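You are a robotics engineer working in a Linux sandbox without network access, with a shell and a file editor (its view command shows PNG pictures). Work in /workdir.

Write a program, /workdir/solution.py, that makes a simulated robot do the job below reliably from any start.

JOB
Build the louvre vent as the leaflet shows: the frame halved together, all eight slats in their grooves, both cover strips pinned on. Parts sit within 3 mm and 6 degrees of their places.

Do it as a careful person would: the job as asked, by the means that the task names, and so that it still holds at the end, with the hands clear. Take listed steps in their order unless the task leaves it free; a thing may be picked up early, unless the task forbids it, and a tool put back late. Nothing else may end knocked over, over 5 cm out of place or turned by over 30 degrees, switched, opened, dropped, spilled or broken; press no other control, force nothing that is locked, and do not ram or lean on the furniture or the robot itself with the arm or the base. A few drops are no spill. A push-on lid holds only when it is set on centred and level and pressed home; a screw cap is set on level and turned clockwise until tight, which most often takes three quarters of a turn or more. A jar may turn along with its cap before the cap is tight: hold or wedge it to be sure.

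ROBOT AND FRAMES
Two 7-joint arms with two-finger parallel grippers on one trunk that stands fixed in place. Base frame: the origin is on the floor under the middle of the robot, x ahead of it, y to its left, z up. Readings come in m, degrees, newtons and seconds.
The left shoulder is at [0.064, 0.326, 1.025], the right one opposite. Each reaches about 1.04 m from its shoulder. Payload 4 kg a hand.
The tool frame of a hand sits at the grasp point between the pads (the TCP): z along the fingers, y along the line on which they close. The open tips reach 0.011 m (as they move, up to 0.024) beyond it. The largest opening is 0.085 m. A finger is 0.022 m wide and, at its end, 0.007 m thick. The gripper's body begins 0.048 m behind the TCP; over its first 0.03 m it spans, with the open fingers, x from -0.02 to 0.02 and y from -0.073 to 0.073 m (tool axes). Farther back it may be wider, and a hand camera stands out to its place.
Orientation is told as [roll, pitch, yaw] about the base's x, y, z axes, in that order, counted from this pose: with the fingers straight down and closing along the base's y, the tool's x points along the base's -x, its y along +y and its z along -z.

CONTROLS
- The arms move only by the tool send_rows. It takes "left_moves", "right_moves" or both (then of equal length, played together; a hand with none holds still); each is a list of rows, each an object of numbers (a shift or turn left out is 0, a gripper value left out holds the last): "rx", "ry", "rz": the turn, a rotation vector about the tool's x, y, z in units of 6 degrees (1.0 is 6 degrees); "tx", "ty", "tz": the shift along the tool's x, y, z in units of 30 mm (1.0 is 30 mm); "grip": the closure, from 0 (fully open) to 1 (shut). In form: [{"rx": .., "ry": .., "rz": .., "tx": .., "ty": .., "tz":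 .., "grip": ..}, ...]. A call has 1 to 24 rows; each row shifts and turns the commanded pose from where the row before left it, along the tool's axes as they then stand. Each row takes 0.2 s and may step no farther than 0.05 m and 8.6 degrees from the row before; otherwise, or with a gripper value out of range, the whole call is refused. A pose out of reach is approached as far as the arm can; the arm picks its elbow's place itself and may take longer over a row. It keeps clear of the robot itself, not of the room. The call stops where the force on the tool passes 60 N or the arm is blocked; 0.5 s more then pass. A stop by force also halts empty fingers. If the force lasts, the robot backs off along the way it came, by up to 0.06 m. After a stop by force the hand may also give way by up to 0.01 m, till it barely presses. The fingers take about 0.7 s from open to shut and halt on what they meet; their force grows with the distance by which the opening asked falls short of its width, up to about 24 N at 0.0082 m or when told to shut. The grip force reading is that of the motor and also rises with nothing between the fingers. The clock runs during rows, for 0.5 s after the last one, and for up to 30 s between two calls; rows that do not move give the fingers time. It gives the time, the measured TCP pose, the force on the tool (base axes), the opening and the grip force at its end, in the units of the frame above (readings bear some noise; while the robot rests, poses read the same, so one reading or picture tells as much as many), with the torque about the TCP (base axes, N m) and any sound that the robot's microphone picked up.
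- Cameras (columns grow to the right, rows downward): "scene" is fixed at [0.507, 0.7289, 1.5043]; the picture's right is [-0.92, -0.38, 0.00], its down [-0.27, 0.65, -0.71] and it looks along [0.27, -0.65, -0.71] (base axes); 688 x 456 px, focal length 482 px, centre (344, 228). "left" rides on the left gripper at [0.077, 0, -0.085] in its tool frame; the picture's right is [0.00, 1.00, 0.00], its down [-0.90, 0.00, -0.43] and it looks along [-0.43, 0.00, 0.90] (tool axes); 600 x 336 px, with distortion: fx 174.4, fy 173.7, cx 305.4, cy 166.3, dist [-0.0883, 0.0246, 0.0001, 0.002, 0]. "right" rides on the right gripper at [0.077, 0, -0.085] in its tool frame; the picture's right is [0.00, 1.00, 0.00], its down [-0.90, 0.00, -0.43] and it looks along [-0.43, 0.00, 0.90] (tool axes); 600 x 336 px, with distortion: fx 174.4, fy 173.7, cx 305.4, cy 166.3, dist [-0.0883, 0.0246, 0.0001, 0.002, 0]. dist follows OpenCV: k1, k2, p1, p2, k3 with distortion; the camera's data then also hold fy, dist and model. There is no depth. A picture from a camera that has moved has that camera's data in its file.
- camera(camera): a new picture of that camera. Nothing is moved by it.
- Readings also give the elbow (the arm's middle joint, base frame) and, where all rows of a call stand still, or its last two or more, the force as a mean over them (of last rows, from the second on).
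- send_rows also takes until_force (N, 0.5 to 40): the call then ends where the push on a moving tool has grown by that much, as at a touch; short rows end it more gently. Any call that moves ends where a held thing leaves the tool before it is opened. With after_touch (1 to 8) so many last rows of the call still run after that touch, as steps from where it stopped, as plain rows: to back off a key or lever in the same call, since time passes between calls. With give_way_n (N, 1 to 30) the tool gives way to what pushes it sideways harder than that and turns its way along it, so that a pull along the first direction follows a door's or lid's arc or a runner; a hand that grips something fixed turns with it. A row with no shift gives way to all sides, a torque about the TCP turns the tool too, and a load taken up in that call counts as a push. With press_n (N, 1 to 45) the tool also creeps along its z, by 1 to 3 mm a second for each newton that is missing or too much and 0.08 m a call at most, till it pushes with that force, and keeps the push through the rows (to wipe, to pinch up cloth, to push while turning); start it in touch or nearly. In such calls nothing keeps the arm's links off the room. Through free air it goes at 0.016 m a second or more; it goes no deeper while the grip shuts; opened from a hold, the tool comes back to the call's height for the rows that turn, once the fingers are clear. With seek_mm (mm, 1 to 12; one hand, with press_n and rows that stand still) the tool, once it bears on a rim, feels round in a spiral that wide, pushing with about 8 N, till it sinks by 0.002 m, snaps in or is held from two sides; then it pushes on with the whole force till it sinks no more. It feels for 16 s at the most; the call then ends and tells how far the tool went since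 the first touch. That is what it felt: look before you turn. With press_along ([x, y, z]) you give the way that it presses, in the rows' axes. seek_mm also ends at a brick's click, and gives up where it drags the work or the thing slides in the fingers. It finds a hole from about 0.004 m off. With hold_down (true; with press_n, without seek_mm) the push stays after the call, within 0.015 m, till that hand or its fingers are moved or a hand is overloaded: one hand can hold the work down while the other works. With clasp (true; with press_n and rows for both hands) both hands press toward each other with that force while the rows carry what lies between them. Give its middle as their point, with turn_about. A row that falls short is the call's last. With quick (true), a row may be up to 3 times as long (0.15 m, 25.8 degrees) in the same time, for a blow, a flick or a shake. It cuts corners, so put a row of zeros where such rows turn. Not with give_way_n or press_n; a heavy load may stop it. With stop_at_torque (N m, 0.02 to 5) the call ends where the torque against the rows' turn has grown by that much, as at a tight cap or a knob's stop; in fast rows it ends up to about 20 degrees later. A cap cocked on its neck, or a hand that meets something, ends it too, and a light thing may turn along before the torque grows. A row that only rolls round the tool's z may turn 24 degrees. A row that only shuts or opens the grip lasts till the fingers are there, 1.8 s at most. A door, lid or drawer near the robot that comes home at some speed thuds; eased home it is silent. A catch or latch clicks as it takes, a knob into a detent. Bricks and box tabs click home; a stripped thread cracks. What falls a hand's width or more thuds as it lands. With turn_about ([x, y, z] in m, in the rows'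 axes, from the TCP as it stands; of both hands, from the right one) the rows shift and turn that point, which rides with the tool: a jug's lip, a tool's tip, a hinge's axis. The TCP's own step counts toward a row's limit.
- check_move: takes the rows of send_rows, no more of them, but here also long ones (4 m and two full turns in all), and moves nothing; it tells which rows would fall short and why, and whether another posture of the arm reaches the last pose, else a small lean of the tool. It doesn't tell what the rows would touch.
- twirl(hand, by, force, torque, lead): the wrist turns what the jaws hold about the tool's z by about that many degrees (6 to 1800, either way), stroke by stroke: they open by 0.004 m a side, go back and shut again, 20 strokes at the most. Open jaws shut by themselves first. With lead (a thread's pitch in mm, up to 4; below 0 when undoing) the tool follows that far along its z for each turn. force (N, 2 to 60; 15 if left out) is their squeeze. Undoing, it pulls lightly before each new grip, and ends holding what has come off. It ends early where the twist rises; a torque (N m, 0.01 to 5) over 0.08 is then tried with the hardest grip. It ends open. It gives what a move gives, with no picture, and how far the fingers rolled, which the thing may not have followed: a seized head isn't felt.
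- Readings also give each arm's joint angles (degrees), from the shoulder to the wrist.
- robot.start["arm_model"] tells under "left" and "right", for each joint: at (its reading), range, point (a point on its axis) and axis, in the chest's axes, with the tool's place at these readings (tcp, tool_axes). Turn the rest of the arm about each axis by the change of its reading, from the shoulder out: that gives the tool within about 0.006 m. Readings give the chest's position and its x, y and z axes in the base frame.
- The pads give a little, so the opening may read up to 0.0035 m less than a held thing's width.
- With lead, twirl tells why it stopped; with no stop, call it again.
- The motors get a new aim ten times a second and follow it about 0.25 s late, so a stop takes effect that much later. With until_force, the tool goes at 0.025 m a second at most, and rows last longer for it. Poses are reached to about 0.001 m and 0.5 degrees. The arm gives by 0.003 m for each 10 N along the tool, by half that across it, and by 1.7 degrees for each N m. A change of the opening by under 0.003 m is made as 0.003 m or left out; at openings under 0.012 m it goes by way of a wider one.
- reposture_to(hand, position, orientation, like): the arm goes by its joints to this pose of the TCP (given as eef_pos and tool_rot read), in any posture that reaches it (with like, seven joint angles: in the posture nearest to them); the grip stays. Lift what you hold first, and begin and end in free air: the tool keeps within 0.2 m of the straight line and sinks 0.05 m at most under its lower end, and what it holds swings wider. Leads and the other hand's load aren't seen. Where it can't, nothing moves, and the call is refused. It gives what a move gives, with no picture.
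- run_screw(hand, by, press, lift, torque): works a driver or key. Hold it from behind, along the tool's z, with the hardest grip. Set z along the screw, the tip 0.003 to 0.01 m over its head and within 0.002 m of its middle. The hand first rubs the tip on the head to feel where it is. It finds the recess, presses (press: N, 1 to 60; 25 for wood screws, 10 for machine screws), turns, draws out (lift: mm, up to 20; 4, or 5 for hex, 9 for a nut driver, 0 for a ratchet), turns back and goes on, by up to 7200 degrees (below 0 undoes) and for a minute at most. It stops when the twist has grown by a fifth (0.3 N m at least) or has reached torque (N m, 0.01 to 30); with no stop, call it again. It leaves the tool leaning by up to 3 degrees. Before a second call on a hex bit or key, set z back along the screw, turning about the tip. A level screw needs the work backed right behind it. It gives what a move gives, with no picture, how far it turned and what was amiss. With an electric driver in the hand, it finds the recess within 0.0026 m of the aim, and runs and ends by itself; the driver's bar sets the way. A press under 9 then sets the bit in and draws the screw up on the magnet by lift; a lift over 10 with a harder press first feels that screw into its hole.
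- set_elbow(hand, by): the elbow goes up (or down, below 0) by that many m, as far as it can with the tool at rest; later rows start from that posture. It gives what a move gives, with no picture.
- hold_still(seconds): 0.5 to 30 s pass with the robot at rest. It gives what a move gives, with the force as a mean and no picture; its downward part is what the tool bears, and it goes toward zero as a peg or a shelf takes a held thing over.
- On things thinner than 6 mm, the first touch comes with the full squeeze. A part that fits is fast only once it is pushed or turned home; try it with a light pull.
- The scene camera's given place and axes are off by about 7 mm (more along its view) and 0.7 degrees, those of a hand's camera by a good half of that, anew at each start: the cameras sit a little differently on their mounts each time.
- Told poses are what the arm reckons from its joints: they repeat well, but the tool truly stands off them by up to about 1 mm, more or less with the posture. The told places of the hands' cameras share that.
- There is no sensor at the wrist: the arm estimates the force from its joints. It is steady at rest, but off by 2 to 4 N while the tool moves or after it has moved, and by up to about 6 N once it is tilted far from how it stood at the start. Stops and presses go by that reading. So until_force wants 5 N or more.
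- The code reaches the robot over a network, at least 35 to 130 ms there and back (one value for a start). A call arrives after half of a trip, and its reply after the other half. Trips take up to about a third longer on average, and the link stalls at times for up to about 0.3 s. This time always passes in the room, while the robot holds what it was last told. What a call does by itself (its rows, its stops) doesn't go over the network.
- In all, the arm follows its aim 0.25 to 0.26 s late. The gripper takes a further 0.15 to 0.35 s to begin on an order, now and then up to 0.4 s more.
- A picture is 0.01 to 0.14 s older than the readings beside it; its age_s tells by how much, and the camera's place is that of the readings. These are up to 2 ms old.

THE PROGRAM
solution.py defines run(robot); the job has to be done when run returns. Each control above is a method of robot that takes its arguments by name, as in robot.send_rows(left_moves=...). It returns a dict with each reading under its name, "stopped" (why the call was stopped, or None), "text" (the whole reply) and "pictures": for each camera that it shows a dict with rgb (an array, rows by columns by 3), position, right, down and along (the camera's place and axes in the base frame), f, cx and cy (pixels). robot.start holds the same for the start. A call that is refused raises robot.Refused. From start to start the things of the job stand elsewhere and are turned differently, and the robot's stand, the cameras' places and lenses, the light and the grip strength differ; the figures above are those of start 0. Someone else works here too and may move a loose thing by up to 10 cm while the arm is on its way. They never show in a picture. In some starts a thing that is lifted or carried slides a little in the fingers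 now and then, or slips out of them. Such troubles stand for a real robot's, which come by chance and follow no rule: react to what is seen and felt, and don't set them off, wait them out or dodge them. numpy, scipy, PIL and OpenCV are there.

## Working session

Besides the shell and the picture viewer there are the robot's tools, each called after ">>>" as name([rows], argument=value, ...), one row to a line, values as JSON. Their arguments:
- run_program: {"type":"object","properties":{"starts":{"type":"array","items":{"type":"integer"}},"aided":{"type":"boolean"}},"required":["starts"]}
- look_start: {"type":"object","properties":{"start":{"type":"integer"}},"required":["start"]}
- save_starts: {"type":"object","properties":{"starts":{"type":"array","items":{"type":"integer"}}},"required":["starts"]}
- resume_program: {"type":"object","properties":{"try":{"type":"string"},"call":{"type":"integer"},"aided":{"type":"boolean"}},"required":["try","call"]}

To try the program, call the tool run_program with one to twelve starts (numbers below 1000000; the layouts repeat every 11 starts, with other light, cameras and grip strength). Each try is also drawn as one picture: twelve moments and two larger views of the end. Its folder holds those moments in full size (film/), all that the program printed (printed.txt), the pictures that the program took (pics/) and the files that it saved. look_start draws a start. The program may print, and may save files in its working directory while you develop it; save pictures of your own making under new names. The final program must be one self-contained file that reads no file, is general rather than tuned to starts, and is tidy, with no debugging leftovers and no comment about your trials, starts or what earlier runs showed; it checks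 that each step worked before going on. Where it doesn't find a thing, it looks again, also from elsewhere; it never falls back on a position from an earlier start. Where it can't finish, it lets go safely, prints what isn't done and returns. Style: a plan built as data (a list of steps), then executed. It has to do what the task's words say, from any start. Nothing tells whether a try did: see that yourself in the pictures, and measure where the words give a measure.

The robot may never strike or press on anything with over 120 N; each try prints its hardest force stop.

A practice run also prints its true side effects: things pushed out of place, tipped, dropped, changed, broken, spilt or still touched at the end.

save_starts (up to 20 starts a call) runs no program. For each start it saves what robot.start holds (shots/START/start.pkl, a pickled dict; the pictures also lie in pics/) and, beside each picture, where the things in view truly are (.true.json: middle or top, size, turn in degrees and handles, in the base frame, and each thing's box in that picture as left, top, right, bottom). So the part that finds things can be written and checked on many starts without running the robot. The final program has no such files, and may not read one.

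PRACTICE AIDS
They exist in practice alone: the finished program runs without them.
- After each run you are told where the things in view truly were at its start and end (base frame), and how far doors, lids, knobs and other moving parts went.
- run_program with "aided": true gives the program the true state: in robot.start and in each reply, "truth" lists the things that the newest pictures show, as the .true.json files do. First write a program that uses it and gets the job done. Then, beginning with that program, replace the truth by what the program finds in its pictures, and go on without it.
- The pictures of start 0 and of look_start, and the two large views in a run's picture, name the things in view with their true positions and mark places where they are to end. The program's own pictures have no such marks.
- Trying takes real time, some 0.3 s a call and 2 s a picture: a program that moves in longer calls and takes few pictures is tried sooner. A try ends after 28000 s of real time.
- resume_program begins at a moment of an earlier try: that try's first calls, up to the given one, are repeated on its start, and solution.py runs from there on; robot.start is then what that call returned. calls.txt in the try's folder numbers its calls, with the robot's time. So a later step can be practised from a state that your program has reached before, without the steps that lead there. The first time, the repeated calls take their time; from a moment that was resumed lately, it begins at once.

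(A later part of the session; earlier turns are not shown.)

```bash
cd /workdir && wc -l src/*.py && cat src/a_geom.py src/b_parts.py
```

```text
   71 src/a_geom.py
  176 src/b_parts.py
  253 src/d_vision.py
  122 src/d_wsearch.py
  156 src/e_hand.py
   62 src/e_pinch.py
  286 src/f_bench.py
  214 src/g_handling.py
  298 src/h_job.py
 1638 total
"""Builds the louvre vent: halved frame, eight slats, two cover strips, four pins.

Lengths are in mm and angles in degrees. Poses are 4x4 matrices. In the vent's own axes X runs from
the near side to the far side, Y along the sides to the left and Z up.
"""
import functools
import itertools
from collections import namedtuple

import cv2
import numpy as np
from scipy.spatial import KDTree
from scipy.spatial.transform import Rotation


# ---------------------------------------------------------------- poses

def shift(x=0.0, y=0.0, z=0.0):
    pose = np.eye(4)
    pose[:3, 3] = x, y, z
    return pose


def turn(axis, degrees):
    pose = np.eye(4)
    pose[:3, :3] = Rotation.from_euler(axis, degrees, degrees=True).as_matrix()
    return pose


def twist(vector):
    """The pose of a shift (mm) and a rotation vector (degrees)."""
    pose = shift(*vector[:3])
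    pose[:3, :3] = Rotation.from_rotvec(vector[3:], degrees=True).as_matrix()
    return pose


def untwist(pose):
    return np.r_[pose[:3, 3], Rotation.from_matrix(pose[:3, :3]).as_rotvec(degrees=True)]


def blend(start, end, share):
    pose = start @ twist(share * untwist(inv(start) @ end) * [0, 0, 0, 1, 1, 1])
    pose[:3, 3] += share * (end - start)[:3, 3]
    return pose


def carry(pose, points):
    return np.asarray(points, float) @ pose[:3, :3].T + pose[:3, 3]


def heading(pose):
    return np.degrees(np.arctan2(pose[1, 0], pose[0, 0]))


def tilt(pose):
    return np.degrees(np.arccos(np.clip(pose[2, 2], -1, 1)))


inv = np.linalg.inv
norm = np.linalg.norm
UP = np.array([0.0, 0.0, 1.0])
DOWN = np.diag([-1.0, 1.0, -1.0, 1.0])


def stance(yaw=0.0, lean=0.0, roll=0.0):
    """A tool orientation; a lean about the closing axis lowers the camera's side of the hand."""
    return turn('z', yaw) @ turn('x', roll) @ turn('y', -lean) @ DOWN


class Trouble(Exception):
    """A step did not work as planned."""


# ---------------------------------------------------------------- parts

HEIGHT = 44.0                   # of the frame
JOINT_X, JOINT_Y = 80.0, 140.0  # the four halving joints and pin holes
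NOTCH = 20.6
SLANT = 35.0
SLAT_ROW = 29.0 * (np.arange(8) - 3.5)
PIN_ROW = 38.0 * (np.arange(4) - 1.5)
MOUTH = -13.87                  # Y from a seated slat's middle to the middle of its groove's mouth
RACK_FLOOR, BLOCK_FLOOR = 7.5, 10.0
RED, YELLOW = np.array([1.0, -0.6, 0.0]), np.array([0.0, 1.0, -0.3])  # channel mixes that show each wood


def line(start, end, inward=(0, 0, 0), spacing=4.0):
    """Samples of an edge as rows of point, tangent and, where it rims a bright face, the way into that face."""
    start, way = np.array(start, float), np.subtract(end, start)
    count = max(2, round(norm(way) / spacing))
    margin = min(2.5 / norm(way), 0.38)
    return [[start + share * way, way / norm(way), inward] for share in np.linspace(margin, 1 - margin, count)]


def outline(corners, z):
    """The rim of a top face whose corners are given anticlockwise."""
    samples = []
    for (x0, y0), (x1, y1) in zip(corners, corners[1:] + corners[:1]):
        length = np.hypot(x1 - x0, y1 - y0)
        samples += line((x0, y0, z), (x1, y1, z), ((y0 - y1) / length, (x1 - x0) / length, 0), min(6, length / 8 + 1.5))
    return samples


def rectangle(x, y0, y1):
    return [(-x, y0), (x, y0), (x, y1), (-x, y1)]


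def butts(x, y, height):
    """The upright and the bottom edges of a bar's two end faces."""
    return [sample for end in (-x, x) for sample in line((end, -y, 0), (end, y, 0), spacing=y / 4)
            + line((end, -y, 0), (end, -y, height)) + line((end, y, 0), (end, y, height))]


def compass(count):
    angles = np.arange(count) * 2 * np.pi / count
    return np.c_[np.cos(angles), np.sin(angles), 0 * angles]


def hole(x, y, z, radius):
    return [[(x, y, z) + radius * out, np.cross(UP, out), out] for out in compass(12)]


def box_skin(boxes):
    """Samples of the boxes' outer faces and edges: rows of point, two normals (alike on a face) and area or length."""
    rows = []
    for low, high in boxes:
        counts = np.maximum(np.round((high - low) / 10), 1)
        inner = [low[k] + (np.arange(counts[k]) + 0.5) * (high - low)[k] / counts[k] for k in range(3)]
        for signs in itertools.product((-1, 0, 1), repeat=3):
            normals = np.diag(signs)[np.nonzero(signs)]
            if len(normals) in (1, 2):
                size = np.prod(((high - low) / counts)[np.equal(signs, 0)])
                points = itertools.product(*[(inner[k], [high[k]], [low[k]])[sign] for k, sign in enumerate(signs)])
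                rows += [[*point, *normals[0], *normals[-1], size] for point in points]
    rows = np.array(rows)
    point, a, b = rows[:, :3], rows[:, 3:6], rows[:, 6:9]
    inside = lambda spot: ((boxes[:, 0] < spot[:, None]) & (spot[:, None] < boxes[:, 1])).all(2).any(1)
    return rows[~inside(point + 0.2 * a - 0.1 * b) & ~inside(point + 0.2 * b - 0.1 * a)]


def round_skin(radius, low, high, lids):
    """The same for an upright cylinder; lids holds -1 and 1 for those of its end faces that show."""
    rows, arc, ways = [], radius * np.pi / 6, compass(24)
    heights = np.arange(low + 3, high, 6.5)
    for index in range(0, 24, 2):
        out, rim = ways[index], radius * ways[index]
        for z in heights:
            rows += [[*rim + z * UP, *out, *out, 6.5 * arc], [*rim + z * UP, *ways[index - 1], *ways[index + 1], 6.5]]
        for lid in lids:
            middle = UP * (high if lid > 0 else low)
            rows += [[*middle + rim, *out, *lid * UP, arc], [*middle + 0.6 * rim, *lid * UP, *lid * UP, arc * radius / 2]]
    return np.array(rows)


class Shape:
    """What a part looks like; its origin is in the middle of its underside.

    tint is log(red / green) and log(green / blue), less the table's. flips names the axes about which half a turn
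    leaves it the same. axes lies in its middle, with X along its length.
    """

    def __init__(self, size, colour, tint, edges=(), boxes=None, in_hand=(), flips='', skin=None):
        self.size, self.colour, self.tint = np.array(size, float), colour, tint
        self.edges, self.held_edges = np.reshape(edges, (-1, 3, 3)), np.reshape([*edges, *in_hand], (-1, 3, 3))
        bounds = self.size / 2 * [(-1, -1, 0), (1, 1, 2)]
        self.boxes, self.corners = np.array(boxes or [bounds], float), list(itertools.product(*bounds.T))
        self.skin = box_skin(self.boxes) if skin is None else skin
        middle = shift(z=self.size[2] / 2)
        self.axes = middle @ (np.eye(4), turn('z', 90), turn('y', 90))[self.size.argmax()]
        self.flips = [np.eye(4)] + [middle @ turn(axis, 180) @ inv(middle) for axis in flips]


RED_WOOD, PALE_WOOD = (0.2, 0.135), (0.03, 0.17)


def side_shape(inner):
    """A side whose grooves open towards inner * X."""
    a, b = JOINT_Y - NOTCH / 2, JOINT_Y + NOTCH / 2
    mouth = 4.3 / np.cos(np.radians(SLANT))
    grooves = [corner for y in SLAT_ROW + MOUTH
               for corner in ((10, y - mouth), (3, y - mouth), (3, y + mouth), (10, y + mouth))]
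    top = [(inner * x, y) for x, y in [(-10, -a), (10, -a)] + grooves + [(10, a), (-10, a)]][::inner]
    edges = outline(top, HEIGHT) + outline(rectangle(10, b, 164), HEIGHT) + outline(rectangle(10, -164, -b), HEIGHT)
    spans = (-164, -b, 44), (-b, -a, 22), (-a, a, 44), (a, b, 22), (b, 164, 44)
    return Shape((20, 328, HEIGHT), RED, RED_WOOD, edges, [[(-10, y0, 0), (10, y1, z)] for y0, y1, z in spans])


def end_shape():
    a, b = JOINT_X - NOTCH / 2, JOINT_X + NOTCH / 2
    edges = outline(rectangle(104, -10, 10), HEIGHT) + hole(JOINT_X, 0, HEIGHT, 4.2) + hole(-JOINT_X, 0, HEIGHT, 4.2)
    spans = (-104, -b, 0), (-b, -a, 22), (-a, a, 0), (a, b, 22), (b, 104, 0)
    boxes = [[(x0, -10, z), (x1, 10, HEIGHT)] for x0, x1, z in spans]
    return Shape((208, 20, HEIGHT), RED, RED_WOOD, edges, boxes, butts(104, 10, HEIGHT), 'z')


def pin_shape():
    """In the hand, which closes along its Y, the camera sees the shank's flanks and the rim of its tip."""
    flanks = [sample for side in (-1, 1) for sample in line((0, 3.75 * side, 0), (0, 3.75 * side, 18), (0, -side, 0), 2)]
    tip = [[3.3 * out, np.cross(UP, out), UP] for out in compass(24) if abs(out[0]) > 0.6]
    return Shape((16, 16, 38), YELLOW, (-0.04, 0.28), (), [[(-7, -7, 26), (7, 7, 38)], [(-3, -3, 0), (3, 3, 26)]],
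                 flanks + tip, skin=np.r_[round_skin(8, 26, 38, (-1, 1)), round_skin(3.75, 0, 26, (-1,))])


FAR_SIDE, NEAR_SIDE, END, PIN = side_shape(-1), side_shape(1), end_shape(), pin_shape()
STRIP = Shape((26, 328, 12), YELLOW, PALE_WOOD, outline(rectangle(13, -164, 164), 12)
              + hole(0, JOINT_Y, 12, 4.3) + hole(0, -JOINT_Y, 12, 4.3), flips='xyz')
SLAT = Shape((152, 8, 42), YELLOW, (-0.03, 0.17), outline(rectangle(76, -4, 4), 42), in_hand=butts(76, 4, 42), flips='xyz')
BLOCK = Shape((48, 152, 20), YELLOW, PALE_WOOD, outline(rectangle(24, -76, 76), 20))
RACK = Shape((96, 236, 22), RED, (0.12, 0.12), boxes=[[(-48, -118, 0), (48, 118, RACK_FLOOR)]] + [
    [(-48, max(y - 10, -118), 0), (48, min(y + 10, 118), 22)] for y in 29.0 * np.arange(-4, 5)])
FRAME = Shape((208, 328, HEIGHT), RED, RED_WOOD)
SEAT = shift(z=24.2) @ turn('x', SLANT) @ shift(z=-21)  # of a slat, from a bar that spans the sides at its middle


class Part:
    def __init__(self, name, shape, pose=None):
        self.name, self.shape, self.pose = name, shape, pose
        self.base = None     # the part that it moves with
        self.astray = False  # it has to be searched for
        self.upset = False   # it was found lying so that the usual grasp won't do


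def move_with_riders(base, pose, parts):
    for part in parts:
        if part.base is base:
            part.pose = pose @ inv(base.pose) @ part.pose
    base.pose = pose


def clearance(shape, pose, other):
    """The gap on the table between a shape at a pose and another part; below zero where they overlap."""
    grid = [np.linspace(-size / 2, size / 2, int(size / 10) + 2) for size in shape.size[:2]]
    points = carry(inv(other.pose) @ pose, list(itertools.product(*grid, [0])))
    outside = abs(points[:, :2]) - other.shape.size[:2] / 2
    return (norm(np.maximum(outside, 0), axis=1) + np.minimum(outside.max(1), 0)).min()


def gaps(points, parts, table):
    """How far each point is from the table and the parts, up to 10 mm; below zero inside them."""
    least = np.minimum(points[:, 2] - table, 10)
    for part in parts:
        local = carry(inv(part.pose), points)
        near = (abs(local - part.shape.axes[:3, 3]) < part.shape.size / 2 + 10).all(1)
        if near.any():
            spots, boxes = local[near, None], part.shape.boxes
            least[near] = np.minimum(least[near], np.maximum(boxes[:, 0] - spots, spots - boxes[:, 1]).max(2).min(1))
    return least
```

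```bash
cd /workdir && cat src/d_vision.py src/d_wsearch.py
```

```text
# ---------------------------------------------------------------- seeing

def finger_reach(width):
    """How far the finger tips stand beyond the tool's origin at an opening."""
    return 57.15 * np.sqrt(1 - (width / 114.3 - 0.103) ** 2) - 32.85


def gripper_outline(width):
    """The gripper as convex pieces, each a list of corners in the tool's axes."""
    pad, tip = width / 2, finger_reach(width)
    pieces = [(11, [(pad, tip), (pad + 7, tip), (pad + 7, tip - 38), (pad, tip - 38)]),
              (7, [(pad, tip - 7), (pad + 14, tip - 7), (pad + 14, tip - 50), (pad, tip - 50)]),
              (19, [(pad + 1, tip - 41), (pad + 14, tip - 41), (20, -80), (6, -80)]),
              (14, [(pad + 8, tip - 43), (pad + 30, tip - 43), (72, -88), (20, -88)]),
              (19, [(0, -54), (22, -60), (45, -85), (0, -90)])]
    return [[(x, side * y, z) for x in (-half, half) for y, z in corners] for half, corners in pieces for side in (-1, 1)]


class View:
    """A picture from a hand's camera."""

    def __init__(self, hand, picture):
        self.hand, self.tool, self.lens = hand, hand.pose, picture
        self.held = [Part('', hand.load.shape, hand.load.pose)] if hand.load else []
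        self.image = cv2.GaussianBlur(picture['rgb'].astype(np.float32), (0, 0), 0.6)
        self.told = shift(*hand.pose[:3, 3])
        self.told[:3, :3] = camera_axes(picture)
        self.warp = np.eye(4)  # from the table's coordinates to those that the arm reckons in here
        self.free = np.full(self.image.shape[:2], 255, np.uint8)
        for piece in gripper_outline(hand.width):
            points = [np.add(a, b) / 2 for a, b in itertools.combinations_with_replacement(piece, 2)]
            pixels = self.project(carry(inv(self.camera) @ self.tool, points))
            cv2.fillConvexPoly(self.free, cv2.convexHull(pixels.astype(np.int32)), 0)
        self.free = cv2.erode(self.free, np.ones((2 * hand.margin + 1,) * 2, np.uint8))
        self.free = cv2.erode(self.free, np.ones((7, 7), np.uint8), borderValue=0)

    @property
    def camera(self):
        return self.told @ self.hand.eye

    def project(self, points):
        k1, k2, p1, p2, k3 = self.lens['dist']
        depth = np.maximum(points[..., 2], 0.35 * norm(points, axis=-1))
        x, y = points[..., 0] / depth, points[..., 1] / depth
        r = x * x + y * y
        scale = 1 + r * (k1 + r * (k2 + r * k3))
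        return np.stack([self.lens['f'] * (x * scale + 2 * p1 * x * y + p2 * (r + 2 * x * x)) + self.lens['cx'],
                         self.lens['fy'] * (y * scale + p1 * (r + 2 * y * y) + 2 * p2 * x * y) + self.lens['cy']], -1)

    def shows(self, pixels):
        return sample(self.free, pixels) == 255


def camera_axes(picture):
    return Rotation.from_matrix(np.array([picture['right'], picture['down'], picture['along']]).T).as_matrix()


def sample(image, pixels):
    grid = np.atleast_2d(pixels[..., 0]).astype(np.float32), np.atleast_2d(pixels[..., 1]).astype(np.float32)
    return cv2.remap(image, *grid, cv2.INTER_LINEAR).reshape(pixels.shape[:-1] + image.shape[2:])


def placed(view, part):
    """The part's pose as the view's arm reckons it."""
    return part.pose if part is view.hand.load else view.warp @ part.pose


def shown_edges(view, part):
    return part.shape.held_edges if part is view.hand.load else part.shape.edges


def hidden(view, points, parts):
    """Which of the points lie behind one of the parts."""
    covered = np.zeros(len(points), bool)
    for part in parts:
        into = inv(placed(view, part))
        start = carry(into, points)
        way = carry(into, view.camera[:3, 3]) - start + 1e-9
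        for low, high in part.shape.boxes:
            a, b = (low + 0.5 - start) / way, (high - 0.5 - start) / way
            covered |= np.maximum(np.minimum(a, b).max(1), 0) < np.minimum(np.maximum(a, b).min(1), 1)
    return covered


class Match:
    """The edges of a part that a view should show, and where the picture has them."""

    def __init__(self, view, part, parts, reach):
        self.view, self.part = view, part
        edges, pose = shown_edges(view, part), placed(view, part)
        to_camera = inv(view.camera) @ pose
        points = carry(to_camera, edges[:, 0])
        keep = view.shows(view.project(points)) & (norm(points, axis=1) < 420)
        keep[keep] = ~hidden(view, carry(pose, edges[keep, 0]), parts)
        self.edges, points = edges[keep], points[keep]
        if not keep.any():
            return
        pixels = view.project(points)
        along, inward = (view.project(points + 0.1 * self.edges[:, k] @ to_camera[:3, :3].T) - pixels for k in (1, 2))
        along /= norm(along, axis=1, keepdims=True)
        normal = along[:, ::-1] * (1, -1)
        self.normal = normal * np.where((normal * inward).sum(1) < 0, -1, 1)[:, None]
        self.signed = self.edges[:, 2].any(1)
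        steps = np.arange(-reach - 1.5, reach + 1.51, 0.5)
        spots = pixels[:, None] + steps[:, None] * self.normal[:, None]
        profile = np.mean([sample(view.image, spots + k * along[:, None]) for k in (-0.8, 0, 0.8)], 0)
        slope = profile[:, 4:] - profile[:, :-4]
        slope = np.where(self.signed[:, None], slope @ part.shape.colour, 0.6 * norm(slope, axis=2))
        steps, rows = steps[2:-2], np.arange(len(pixels))
        peaks = (slope[:, 1:-1] >= slope[:, :-2]) & (slope[:, 1:-1] > slope[:, 2:])
        best = (peaks * slope[:, 1:-1] / (1 + (steps[1:-1] / reach) ** 2)).argmax(1)
        before, top, after = (slope[rows, best + k] for k in range(3))
        offset = steps[best + 1] + 0.25 * (before - after) / np.minimum(before - 2 * top + after, -1e-6)
        self.weight = peaks[rows, best] * np.clip(top / 10 - 0.5, 0, 1) * view.shows(spots[rows, best + 3])
        self.seen = pixels + np.clip(offset, -reach, reach)[:, None] * self.normal

    def misfit(self):
        """Pixel errors, the points in the camera's axes and how the errors grow as the points move."""
        points = carry(inv(self.view.camera) @ placed(self.view, self.part), self.edges[:, 0])
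        error = lambda moved: ((self.view.project(moved) - self.seen) * self.normal).sum(1)
        errors = error(points)
        return errors, points, np.stack([error(points + 0.01 * step) - errors for step in np.eye(3)], 1) / 0.01


# How freely a pose may change in a fit: along X, Y and Z and about them.
UNKNOWN = (30, 30, 0.01, 0.01, 0.01, 10)
STANDING = (3, 3, 0.01, 0.01, 0.01, 1.5)
LAID = (1, 1, 0.01, 0.01, 0.01, 0.4)
STILL = (0.1, 0.1, 0.01, 0.01, 0.01, 0.03)
RACKING = (0.1, 0.6, 0.01, 0.01, 0.01, 0.03)
JOINTED = (0.3, 0.4, 0.01, 0.01, 0.01, 0.3)
GROOVED = (1, 0.3, 3, 0.5, 2, 0.3)
WARP = (0.4, 0.4, 0.4, 0.1, 0.1, 0.1)
EYE = (5, 5, 5, 0.7, 0.7, 0.7)


def fit(views, loose, parts, reaches=(6, 4, 2.5, 2), calibrate=False):
    """Moves parts, views and, if asked, the cameras' mounts until the parts' edges lie on those in the pictures.

    loose maps each part to be fitted to its freedom; parts are all that may hide something.
    Returns for each loose part how many of its lengthwise and crosswise edge samples were found and were in view.
    """
    hands = list({view.hand: None for view in views}) if calibrate else []
    slots = {thing: slice(6 * i, 6 * i + 6) for i, thing in enumerate([*loose, *views, *hands])}
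    spread = np.r_[np.ravel([*loose.values()] + [WARP] * len(views) + [EYE] * len(hands)), 0.3]
    total = np.zeros(len(spread))  # the last entry is how far bright faces bloom, in pixels
    for reach in reaches:
        matches = [Match(view, part, parts, reach) for view in views for part in loose if len(shown_edges(view, part))]
        matches = [match for match in matches if len(match.edges)]
        blocks, errors, weights = [np.zeros((0, len(spread)))], [[]], [[]]
        for match in matches:
            view, part = match.view, match.part
            error, points, gradient = match.misfit()
            block = np.zeros((len(error), len(spread)))
            movers = [(thing, placed(view, thing), 1) for thing in (part, part.base) if thing in loose]
            movers += [(view.hand, view.camera, -1)] * calibrate
            movers += [(view, view.camera, 1)] * (part is not view.hand.load)
            for thing, frame, sign in movers:
                into = inv(frame) @ view.camera
                pull = sign * gradient @ into[:3, :3].T
                block[:, slots[thing]] = np.c_[pull, np.radians(np.cross(carry(into, points), pull))]
            block[:, -1] = -1.0 * match.signed
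            blocks.append(block)
            errors.append(error + block[:, -1] * total[-1])
            weights.append(match.weight)
        jacobian, errors, weights = np.vstack(blocks), np.concatenate(errors), np.concatenate(weights)
        step = np.zeros(len(spread))
        for scale in reach * np.geomspace(0.6, 0.2, 8):
            trust = jacobian.T * weights / (1 + ((errors + jacobian @ step) / scale) ** 2) / max(0.5, scale) ** 2
            step = -np.linalg.solve(trust @ jacobian + np.diag(spread ** -2.0), trust @ errors + total / spread ** 2)
        total += step
        for part in loose:
            move_with_riders(part, part.pose @ twist(step[slots[part]]), parts)
        for view in views:
            view.warp = view.camera @ twist(step[slots[view]]) @ inv(view.camera) @ view.warp
        for hand in hands:
            hand.eye = hand.eye @ twist(step[slots[hand]])
    tally = {part: np.zeros((2, 2)) for part in loose}
    for match in matches:
        good = (match.weight > 0.3) & (abs(match.misfit()[0]) < 1.0)
        lengthwise = abs(match.edges[:, 1, match.part.shape.size.argmax()]) > 0.75
        tally[match.part] += [[(good & group).sum(), group.sum()] for group in (lengthwise, ~lengthwise)]
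    return tally


def confirmed(tally):
    (long_found, long_shown), (cross_found, cross_shown) = tally
    return long_found >= max(6, 0.6 * long_shown) and cross_found >= 0.5 * cross_shown


# ---------------------------------------------------------------- finding parts that stand upright

CELL = 2.0
AREA = (470, 1050, -600, 600)  # the part of the table that is searched: x from, x to, y from, y to


def top_view(views, z):
    """The plane at height z in colours relative to the table's, and which cells of it were seen."""
    x, y = np.meshgrid(np.arange(*AREA[:2], CELL), np.arange(*AREA[2:], CELL), indexing='ij')
    plane = np.stack([x, y, np.full_like(x, z)], -1)
    total, weights = np.zeros((*x.shape, 3)), np.full(x.shape, 1e-12)
    for view in views:
        points = carry(inv(view.camera), plane)
        pixels = view.project(points)
        steep = (view.camera[2, 3] - z) / norm(points, axis=-1)
        weight = view.shows(pixels) * (steep > 0.45) * steep ** 8
        colours = sample(view.image, pixels)
        table = (weight > 0) & (x > 530) & (x < 830) & (abs(y) < 520)
        if table.any():
            total += weight[..., None] * colours / np.median(colours[table], 0)
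            weights += weight
    return (total / weights[..., None]).astype(np.float32), (weights > 1e-9).astype(np.float32)


def find_bars(views, shape, z, row=(0,), headings=range(-45, 46, 3)):
    """Poses at which the shape's top, or a row of them side by side, shows at height z, the likeliest first."""
    colours, seen = top_view(views, z)
    soft = cv2.blur(colours, (3, 3))
    tinted = (soft[..., 0] > 1.09 * soft[..., 1]) == (shape.colour is RED)
    layers = (colours @ shape.colour / shape.colour.sum()).astype(np.float32), seen, tinted.astype(np.float32)
    long = shape.size[:2].argmax()
    length, half = shape.size[long], shape.size[1 - long] / 2 / CELL
    spots = np.arange(-(length // 2 // CELL) - 12, length // 2 // CELL + 13) * CELL
    solid = np.any([(low[long] < spots) & (spots < high[long]) for low, high in shape.boxes if high[2] == shape.size[2]], 0)
    side = int(np.hypot(*seen.shape))
    along = lambda image, kernel: cv2.filter2D(image, -1, (kernel / kernel.sum())[:, None], borderType=cv2.BORDER_CONSTANT)
    best, best_heading = np.zeros(seen.shape, np.float32), np.zeros(seen.shape)
    for angle in headings:
        warp = cv2.getRotationMatrix2D((seen.shape[1] / 2, seen.shape[0] / 2), -angle - 90 * long, 1)
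        warp[:, 2] += (side - seen.shape[1]) / 2, (side - seen.shape[0]) / 2
        image, known, tint = (cv2.blur(cv2.warpAffine(layer, warp, (side, side)), (3, 3)) for layer in layers)
        inner, outer = max(round(half - 3), 0), round(half + 3)
        rise = np.minimum(*(np.roll(image, way * inner, 1) - np.roll(image, way * outer, 1) for way in (-1, 1)))
        known = (cv2.blur(known, (2 * outer + 1, 1)) > 0.99).astype(np.float32)
        bar = known * tint * np.tanh(np.maximum(rise, 0) / 0.3)
        score = along(bar, solid) / np.maximum(along(known, solid), 0.85) - 0.4 * along(bar, ~solid)
        score = np.mean([np.roll(score, round(offset / CELL), 1) for offset in row], 0)
        score = cv2.warpAffine(score, warp, seen.shape[::-1], flags=cv2.WARP_INVERSE_MAP | cv2.INTER_LINEAR)
        best_heading[score > best] = angle
        best = np.maximum(best, score)
    peaks = np.argwhere((best == cv2.dilate(best, np.ones((9, 9)))) & (best > 0.3))
    return [shift(AREA[0] + CELL * i, AREA[2] + CELL * j, z - shape.size[2]) @ turn('z', best_heading[i, j])
            for i, j in sorted(peaks, key=lambda peak: -best[tuple(peak)])]


def table_edge(views, z):
    """The x at which the table begins in front of the robot; the floor and the table's trim are bluer than its top."""
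    colours, seen = top_view(views, z)
    band = slice(int((-200 - AREA[2]) / CELL), int((200 - AREA[2]) / CELL))
    off = (colours[:70, band, 2] > 1.2 * colours[:70, band, 0]) | (seen[:70, band] == 0)
    return AREA[0] + CELL * (np.nonzero(np.r_[1, off.mean(1)] > 0.3)[0].max())


# ---------------------------------------------------------------- finding a part however it lies

def cast(view, parts, table):
    """For each pixel, how far its ray runs and the number of the face that it meets: three to a part, -1 for the table."""
    lens, (rows, columns) = view.lens, view.free.shape
    pixels = np.dstack(np.meshgrid(np.arange(columns), np.arange(rows))).reshape(-1, 1, 2).astype(np.float32)
    matrix = np.array([[lens['f'], 0, lens['cx']], [0, lens['fy'], lens['cy']], [0, 0, 1]])
    camera = inv(view.warp) @ view.camera
    rays = np.c_[cv2.undistortPoints(pixels, matrix, np.array(lens['dist']))[:, 0], np.ones(len(pixels))] @ camera[:3, :3].T
    rays /= norm(rays, axis=1, keepdims=True)
    far, face = (table - camera[2, 3]) / np.minimum(rays[:, 2], -1e-3), np.full(len(rays), -1)
    for index, part in enumerate(parts):
        start, way = carry(inv(part.pose), camera[:3, 3])[:, None], (rays @ part.pose[:3, :3] + 1e-9).T.copy()
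        for low, high in part.shape.boxes:
            a, b = (low[:, None] - start) / way, (high[:, None] - start) / way
            enter = np.minimum(a, b)
            depth = enter.max(0)
            hit = (depth > 0) & (depth < np.maximum(a, b).min(0)) & (depth < far - 1e-3)
            far[hit], face[hit] = depth[hit], 3 * index + enter[:, hit].argmax(0)
    return far.reshape(rows, columns), face.reshape(rows, columns)


class Clues:
    """What in a view speaks for a missing part: its colour and edges where the known parts don't explain them."""

    def __init__(self, view, shape, known, table):
        self.view, known = view, known + view.held
        far, face = cast(view, known, table)
        self.far = np.where(view.free > 0, far, 0)
        logs = np.log(cv2.GaussianBlur(view.image, (0, 0), 0.7) + 4)
        tint = logs[..., :2] - logs[..., 1:]
        tint -= np.median(tint[(view.free > 0) & (face < 0) & (far < max(350, np.percentile(far[face < 0], 40)))], 0)
        expected = np.array([part.shape.tint for part in known] + [(0, 0)])[face // 3]
        dx, dy = (cv2.Sobel(np.dstack([logs[..., 1], 2.5 * tint]), -1, k, 1 - k) / 8 for k in (1, 0))
        grain = np.dstack([(dx * dx - dy * dy).sum(2), (2 * dx * dy).sum(2)])  # edges by twice their direction
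        power = norm(grain, axis=2)
        grain *= (power / (cv2.dilate(power, np.ones((3, 3))) + 0.03 ** 2) ** 2)[..., None]
        colour = np.tanh((np.square(tint - expected).sum(2) - np.square(tint - shape.tint).sum(2)) / 0.012)
        explained = cv2.morphologyEx((face + 1).astype(np.uint8), cv2.MORPH_GRADIENT, np.ones((3, 3))) > 0
        self.layers = np.dstack([colour - 0.6 * norm(grain, axis=2), grain * np.where(explained, 0.3, 1)[..., None]])
        self.maps = None

    def soften(self, blur):
        soft = cv2.GaussianBlur(self.layers, (0, 0), blur) * (1, 0.5 + blur, 0.5 + blur)
        self.maps = np.dstack([self.far, soft]).astype(np.float32)

    def score(self, poses, skin):
        """How much speaks for the skin at each pose, and how much would at the best."""
        into, skin = (inv(self.view.camera) @ self.view.warp @ poses).astype(np.float32), skin.astype(np.float32)
        turned = lambda vectors: vectors @ into[:, :3, :3].transpose(0, 2, 1)
        points = turned(skin[:, :3]) + into[:, None, :3, 3]
        distance, pixels = norm(points, axis=2), self.view.project(points)
        a, b = (-(turned(skin[:, k:k + 3]) * points).sum(2) / distance for k in (3, 6))
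        far, colour, cosine, sine = np.moveaxis(sample(self.maps, pixels), 2, 0)
        tangent = np.cross(skin[:, 3:6], skin[:, 6:9])
        edge = tangent.any(1)
        rounded = edge & (norm(tangent, axis=1) < 0.9)  # such edges show only as outlines
        weight = np.where(rounded, a * b < 0, np.maximum(a, b) > 0) * (distance < far + 4) * skin[:, 9]
        dx, dy = np.moveaxis(self.view.project(points[:, edge] + turned(tangent[edge])) - pixels[:, edge], 2, 0)
        weight[:, ~edge] *= 0.12 * a[:, ~edge]
        weight[:, edge] *= np.hypot(dx, dy) / norm(tangent[edge], axis=1)
        colour[:, edge] = ((dy * dy - dx * dx) * cosine[:, edge] - 2 * dx * dy * sine[:, edge]) / (dx * dx + dy * dy + 1e-9) - 0.2
        return (weight * colour).sum(1), weight.sum(1)


def guess_poses(shape, spots, table, upright, rng):
    """Random ways for the shape to lie at the spots, as poses of its middle axes."""
    count = len(spots)
    plain = rng.random((3, count)) < [[0.5], [0.8], [0.4]]
    angles = np.c_[np.where(plain[0], 90 * rng.integers(4, size=count), rng.uniform(0, 360, count)),
                   rng.normal(0, np.where(plain[1], 6, 60 if shape is PIN else 15)), rng.uniform(0, 360, count)]
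    poses = np.tile(np.eye(4), (count, 1, 1))
    poses[:, :3, :3] = Rotation.from_euler('xyz', angles * ((0, 0, 1) if upright else 1), degrees=True).as_matrix()
    poses[:, :2, 3] = spots
    half = abs(shape.size @ shape.axes[:3, :3]) / 2
    poses[:, 2, 3] = table + abs(poses[:, 2, :3]) @ half + np.where(plain[2] | upright, 0, rng.uniform(0, 56, count))
    return poses


def search(views, shape, known, table, spots, rng, upright=False):
    """The likeliest pose of a shape about the spots, and the share of what could speak for it that does."""
    clues = [Clues(view, shape, known, table) for view in views]
    skin = np.c_[carry(inv(shape.axes), shape.skin[:, :3]), shape.skin[:, 3:6] @ shape.axes[:3, :3],
                 shape.skin[:, 6:9] @ shape.axes[:3, :3], shape.skin[:, 9]]
    some = lambda count: skin[rng.permutation(len(skin))[:count]]

    def rate(poses, rows, solid=False):
        batches = np.array_split(poses, len(poses) // 2000 + 1)
        scores = np.concatenate([sum(clue.score(batch, rows)[0] for clue in clues) for batch in batches])
        if solid:
            points = rows[:, :3] @ poses[:, :3, :3].transpose(0, 2, 1) + poses[:, None, :3, 3]
            sunk = np.maximum(-0.7 - gaps(points.reshape(-1, 3), known, table), 0).reshape(len(poses), -1)
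            scores -= 0.05 * len(clues) * np.minimum(sunk, 5) @ rows[:, 9]
        return scores

    poses = guess_poses(shape, spots, table, upright, rng)
    stride = np.array([8, 4, 0, 0, 0, 2] if upright else [4, 4, 4, 0, 12, 12] if shape is PIN else [8, 4, 4, 12, 3, 3])
    for clue in clues:
        clue.soften(4)
    poses = poses[np.argsort(-rate(poses, some(40)))[:4000]]
    for blur, keep, tries, step in ((4, 120, 12, 1), (2, 30, 25, 0.5), (1, 6, 60, 0.25), (0.6, 2, 120, 0.1)):
        for clue in clues:
            clue.soften(blur)
        rows, kept = some(round(250 / blur)), []
        for pose in poses[np.argsort(-rate(poses, rows, blur < 4))]:
            if len(kept) < keep and all(abs(pose - other)[:3].dot([20, 20, 20, 1]).max() > 8 * step for other in kept):
                kept.append(pose)
        poses = np.array(kept)
        for _ in range(8):
            size = len(poses), tries, 6
            steps = step * stride * rng.normal(size=size) * rng.choice([0, 0.4, 1.2], size) * (np.arange(tries) > 0)[:, None]
            changes = np.tile(np.eye(4), (len(poses) * tries, 1, 1))
            changes[:, :3, 3] = steps.reshape(-1, 6)[:, :3]
            changes[:, :3, :3] = Rotation.from_rotvec(steps.reshape(-1, 6)[:, 3:], degrees=True).as_matrix()
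            trials = np.repeat(poses, tries, 0) @ changes
            scores = rate(trials, rows, blur < 4).reshape(size[:2])
            poses = trials.reshape(-1, tries, 4, 4)[np.arange(len(poses)), scores.argmax(1)]
    best = poses[[scores.max(1).argmax()]]
    found, possible = np.sum([clue.score(best, skin) for clue in clues], 0)[:, 0]
    return best[0] @ inv(shape.axes), found / (possible + 0.2 * shape.size.sum() * len(clues))
```

```bash
cd /workdir && cat src/e_hand.py src/e_pinch.py
```

```text
# ---------------------------------------------------------------- hands

WRIST = 309.0  # from the tool's origin back to the wrist
REACH = 715.0  # from shoulder to wrist, with some to spare
JITTER = np.diag(np.square([0.33] * 3 + [0.16] * 3))  # of the arm about its commanded pose


@functools.lru_cache(None)
def gripper_points(width):
    """Points on the gripper, its camera and the wrist in the tool's axes."""
    points = []
    for index, piece in enumerate(gripper_outline(width)):
        spacing, half, profile = (4.0, 7.0, 10.0)[min(index // 2, 2)], piece[-1][0], np.array(piece[:4])
        for start, end in zip(profile, np.roll(profile, 1, 0)):
            for point in np.linspace(start, end, int(norm(end - start) / spacing) + 1, endpoint=False):
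                points += [(x, *point[1:]) for x in np.linspace(-half, half, int(2 * half / spacing) + 2)]
    points += itertools.product(range(50, 101, 12), range(-24, 25, 12), (-74, -94, -114))
    points += [48 * out - z * UP for out in compass(16) for z in range(100, 320, 20)]
    return np.array(points)


class Hand:
    """One arm with its gripper and camera. Goals are given in the table's coordinates."""

    def __init__(self, robot, name):
        self.robot, self.name, self.side = robot, name, 1 if name == 'left' else -1
        self.load, self.grip = None, None  # the held part and its pose in the tool's axes
        self.warp, self.margin = np.eye(4), 12
        self.read(robot.start, anchor=True)
        picture = robot.start['pictures'][name]
        self.eye = shift(*(1000 * np.array(picture['position']) - self.pose[:3, 3]) @ camera_axes(picture))

    def read(self, reply, anchor=False):
        value = lambda key: np.array(reply[f'{self.name}_{key}'], float)
        self.pose = shift(*1000 * value('eef_pos')) @ turn('xyz', value('tool_rot')) @ DOWN
        self.width, self.force = 1000 * value('width'), value('contact_force')
        if anchor:
            self.aim, self.doubt = self.pose, JITTER
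        if self.load:
            self.load.pose = self.pose @ self.grip

    @property
    def at(self):
        """The commanded pose."""
        return inv(self.warp) @ self.aim

    @property
    def load_at(self):
        """Where the held part is."""
        return inv(self.warp) @ self.load.pose

    def stretch(self, tool):
        return norm(carry(tool, (0, 0, -WRIST)) - (60, 330 * self.side, 1025))

    def yaw(self, tool):
        """The heading of the closing axis, counted the way that the wrist can turn."""
        return self.side * ((self.side * np.degrees(np.arctan2(-tool[0, 1], tool[1, 1])) + 70) % 360 - 70)

    def reaches(self, tool):
        return 330 < self.stretch(tool) < REACH and -35 < self.side * self.yaw(tool) < 250

    def rows(self, goals, pace, swing):
        """Rows through the goals, of pace mm and swing degrees at the most, and the pose that they end at."""
        poses = [self.aim]
        for goal in goals:
            start, goal = poses[-1], self.warp @ goal
            way = untwist(inv(start) @ goal)
            count = int(max(norm(way[:3]) / pace, norm(way[3:]) / swing)) + 1
            poses += [blend(start, goal, (index + 1) / count) for index in range(count)]
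        return [dict(zip(('tx', 'ty', 'tz', 'rx', 'ry', 'rz'), (untwist(inv(a) @ b) / [30, 30, 30, 6, 6, 6]).tolist()))
                for a, b in zip(poses, poses[1:])], poses[-1]

    def can_follow(self, goals):
        rows, _ = self.rows(goals, 400, 80)
        try:
            return 'every row is in reach' in self.robot.check_move(**{f'{self.name}_moves': rows})['text']
        except self.robot.Refused:
            return False

    def view(self):
        return View(self, self.robot.camera(camera=self.name)['pictures'][self.name])

    def reposture(self, goal, like):
        angles = Rotation.from_matrix((goal @ DOWN)[:3, :3]).as_euler('xyz', degrees=True)
        self.read(self.robot.reposture_to(hand=self.name, position=(goal[:3, 3] / 1000).tolist(),
                                          orientation=angles.tolist(), like=list(like)), anchor=True)

    def send(self, rows, **options):
        reply = self.robot.send_rows(**{f'{self.name}_moves': rows}, **options)
        self.read(reply, anchor=bool(reply['stopped']))
        if self.load and (self.width < 3 or 'left the tool' in str(reply['stopped'])):
            part, self.load = self.load, None
            part.astray = True
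            raise Trouble(f'the {part.name} slipped out of the fingers')
        return reply['stopped']

    def fingers(self, opening):
        self.send([{'grip': 1 - opening / 85}])

    def take(self, part, grip):
        self.load, self.grip = part, grip
        part.pose, part.base = self.pose @ grip, None

    def release(self, play):
        """Opens the fingers by so many mm."""
        self.load.pose, self.load = self.load_at, None
        self.fingers(min(self.width + play, 85))

    def move(self, *goals, opening=None, pace=45.0, contact=False, **options):
        """Goes through the goals at pace mm a row. Returns why the arm stopped early, if it did."""
        rows, end = self.rows(goals, pace, 8)
        if opening is not None:
            rows[0]['grip'] = 1 - opening / 85
        for first in range(0, len(rows), 24):
            stopped = self.send(rows[first:first + 24], **options)
            if stopped:
                return stopped
        self.follow(end, contact)
        return None

    def follow(self, aim, contact):
        """Rows add to a commanded pose that is never told, so it is filtered from the readings in free air."""
        back = inv(aim) @ self.aim
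        spread = np.kron(np.eye(2), back[:3, :3])
        spread[:3, 3:] = np.radians(np.cross(back[:3, 3], back[:3, :3].T).T)
        self.aim, self.doubt = aim, spread @ self.doubt @ spread.T + 0.02 * JITTER
        if not contact:
            error = untwist(inv(aim) @ self.pose)
            if error @ np.linalg.solve(self.doubt + JITTER, error) > 150:
                self.aim, self.doubt = self.pose, JITTER
            else:
                gain = self.doubt @ inv(self.doubt + JITTER)
                self.aim, self.doubt = aim @ twist(gain @ error), self.doubt - gain @ self.doubt

    def bring(self, *poses, **options):
        """Moves the held part through the poses."""
        return self.move(*(pose @ inv(self.grip) for pose in poses), **options)

    def short_of(self, goal, way):
        """How far the tool stands short of the goal along a way."""
        return (goal - inv(self.warp) @ self.pose)[:3, 3] @ way / norm(way)

    def feel(self, goal, step=2.0):
        """Goes to the goal in steps. Returns by how many mm something that it met keeps it short, else 0.

        The arm yields so softly that a touch shows in its lag long before it shows in the force.
        """
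        start = self.at
        way = (goal - start)[:3, 3]
        for share in np.linspace(0, 1, int(norm(way) / step) + 2)[1:]:
            aim = blend(start, goal, share)
            if self.move(aim, contact=True) or self.short_of(aim, way) > 1.6:
                return max(self.short_of(goal, way), 0.1)
        return 0.0


# ---------------------------------------------------------------- grasps

def grasp(shape, x, y, depth, yaw, lean):
    """A tool pose in a part's axes with the finger tips that deep under its top."""
    return shift(x, y, shape.size[2] - depth) @ stance(yaw, lean) @ shift(z=-24)


def fingertip(spot, yaw, lean, lowest=True):
    """The tool pose that puts the lowest edge of the shut finger tips at the spot, or else their foremost edge."""
    return spot @ stance(yaw, lean) @ shift(np.copysign(11, -lean if lowest else lean), 0, -24)


# For a part that stands upright: the grasp and the opening to come with.
USUAL = {END: (grasp(END, -15, 0, 20, 0, 28), 30), SLAT: (grasp(SLAT, -20, 0, 12, 0, 28), 16),
         STRIP: (grasp(STRIP, 0, -12, 5.5, -90, -24), 40), PIN: (grasp(PIN, 0, 0, 15, 0, 20), 26)}
SIDE_GRASP = grasp(FAR_SIDE, 0, -20, 24, -90, -24)

# One way to take a part: the tool's pose in its axes before and after the fingers shut, its width and the opening.
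Pinch = namedtuple('Pinch', 'merit approach hold width opening')


def slack(grip):
    """The ways, in its own axes, in which a pinched part can slide and turn between the pads."""
    across = abs(grip[1, :3]) > 0.7
    return np.r_[~across, across]


def bar_pinches(shape, pose):
    """The ways to pinch a bar from above, across its thickness or its height, squarely or askew.

    Taken askew by its narrow faces it turns square in the fingers; taken by its wide ones it stays as it lies.
    """
    size = abs(shape.size @ shape.axes[:3, :3]).round()
    for square, skew in itertools.product(range(0, 360, 90), range(-45, 46, 15)):
        across, deep = size[:0:-1] if square % 180 else size[1:]
        inset, sine, cosine = min(deep / 2, 6), np.sin(np.radians(abs(skew))), np.cos(np.radians(skew))
        face = shape.axes @ turn('x', square) @ shift(z=deep / 2 - inset)
        askew, stays = face @ turn('x', skew), abs(skew) > np.degrees(np.arctan2(deep, across))
        if tilt(pose @ askew) > 52 or (stays and abs(skew) > 30):
            continue
        span = across * cosine + 2 * inset * sine
        for lean, yaw, overlap in itertools.product((-28, -14, 0, 14, 28), (0, 180), (3.5, 5, 6.5, 9, 12)):
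            corner = 11 * np.sin(np.radians(abs(lean)))
            depth = overlap - corner + across / 2 * sine - inset * cosine
            tool = shift(z=-depth) @ stance(yaw, lean) @ shift(z=-finger_reach(across))
            for x, margin in itertools.product(range(-60, 61, 15), (3.5, 8)):
                merit = 0.7 * min(overlap - corner / 2, 9) - 0.06 * abs(skew) - abs(x) * size.prod() / 2e6
                approach = askew @ shift(x) @ tool
                yield Pinch(merit, approach, approach if stays else face @ shift(x) @ tool,
                            span if stays else across, round(span + 2 * margin))


def pin_pinches(pose):
    """The ways to pinch a pin's head from above. The closing axis then counts as its Y."""
    for azimuth, lean in itertools.product(range(0, 360, 12), (50, 35, 20, 0, -30, -45, -60, -70, -80, -90)):
        for beyond, opening in itertools.product((2, 3.5, 5, 7), (22, 30)):
            hold = shift(z=32) @ stance(0, lean) @ shift(z=beyond - 24)
            approach = turn('z', azimuth) @ hold
            if tilt(pose @ approach) > 130:
                yield Pinch(0.8 * beyond - 0.01 * abs(lean), approach, hold, 16, opening)
```

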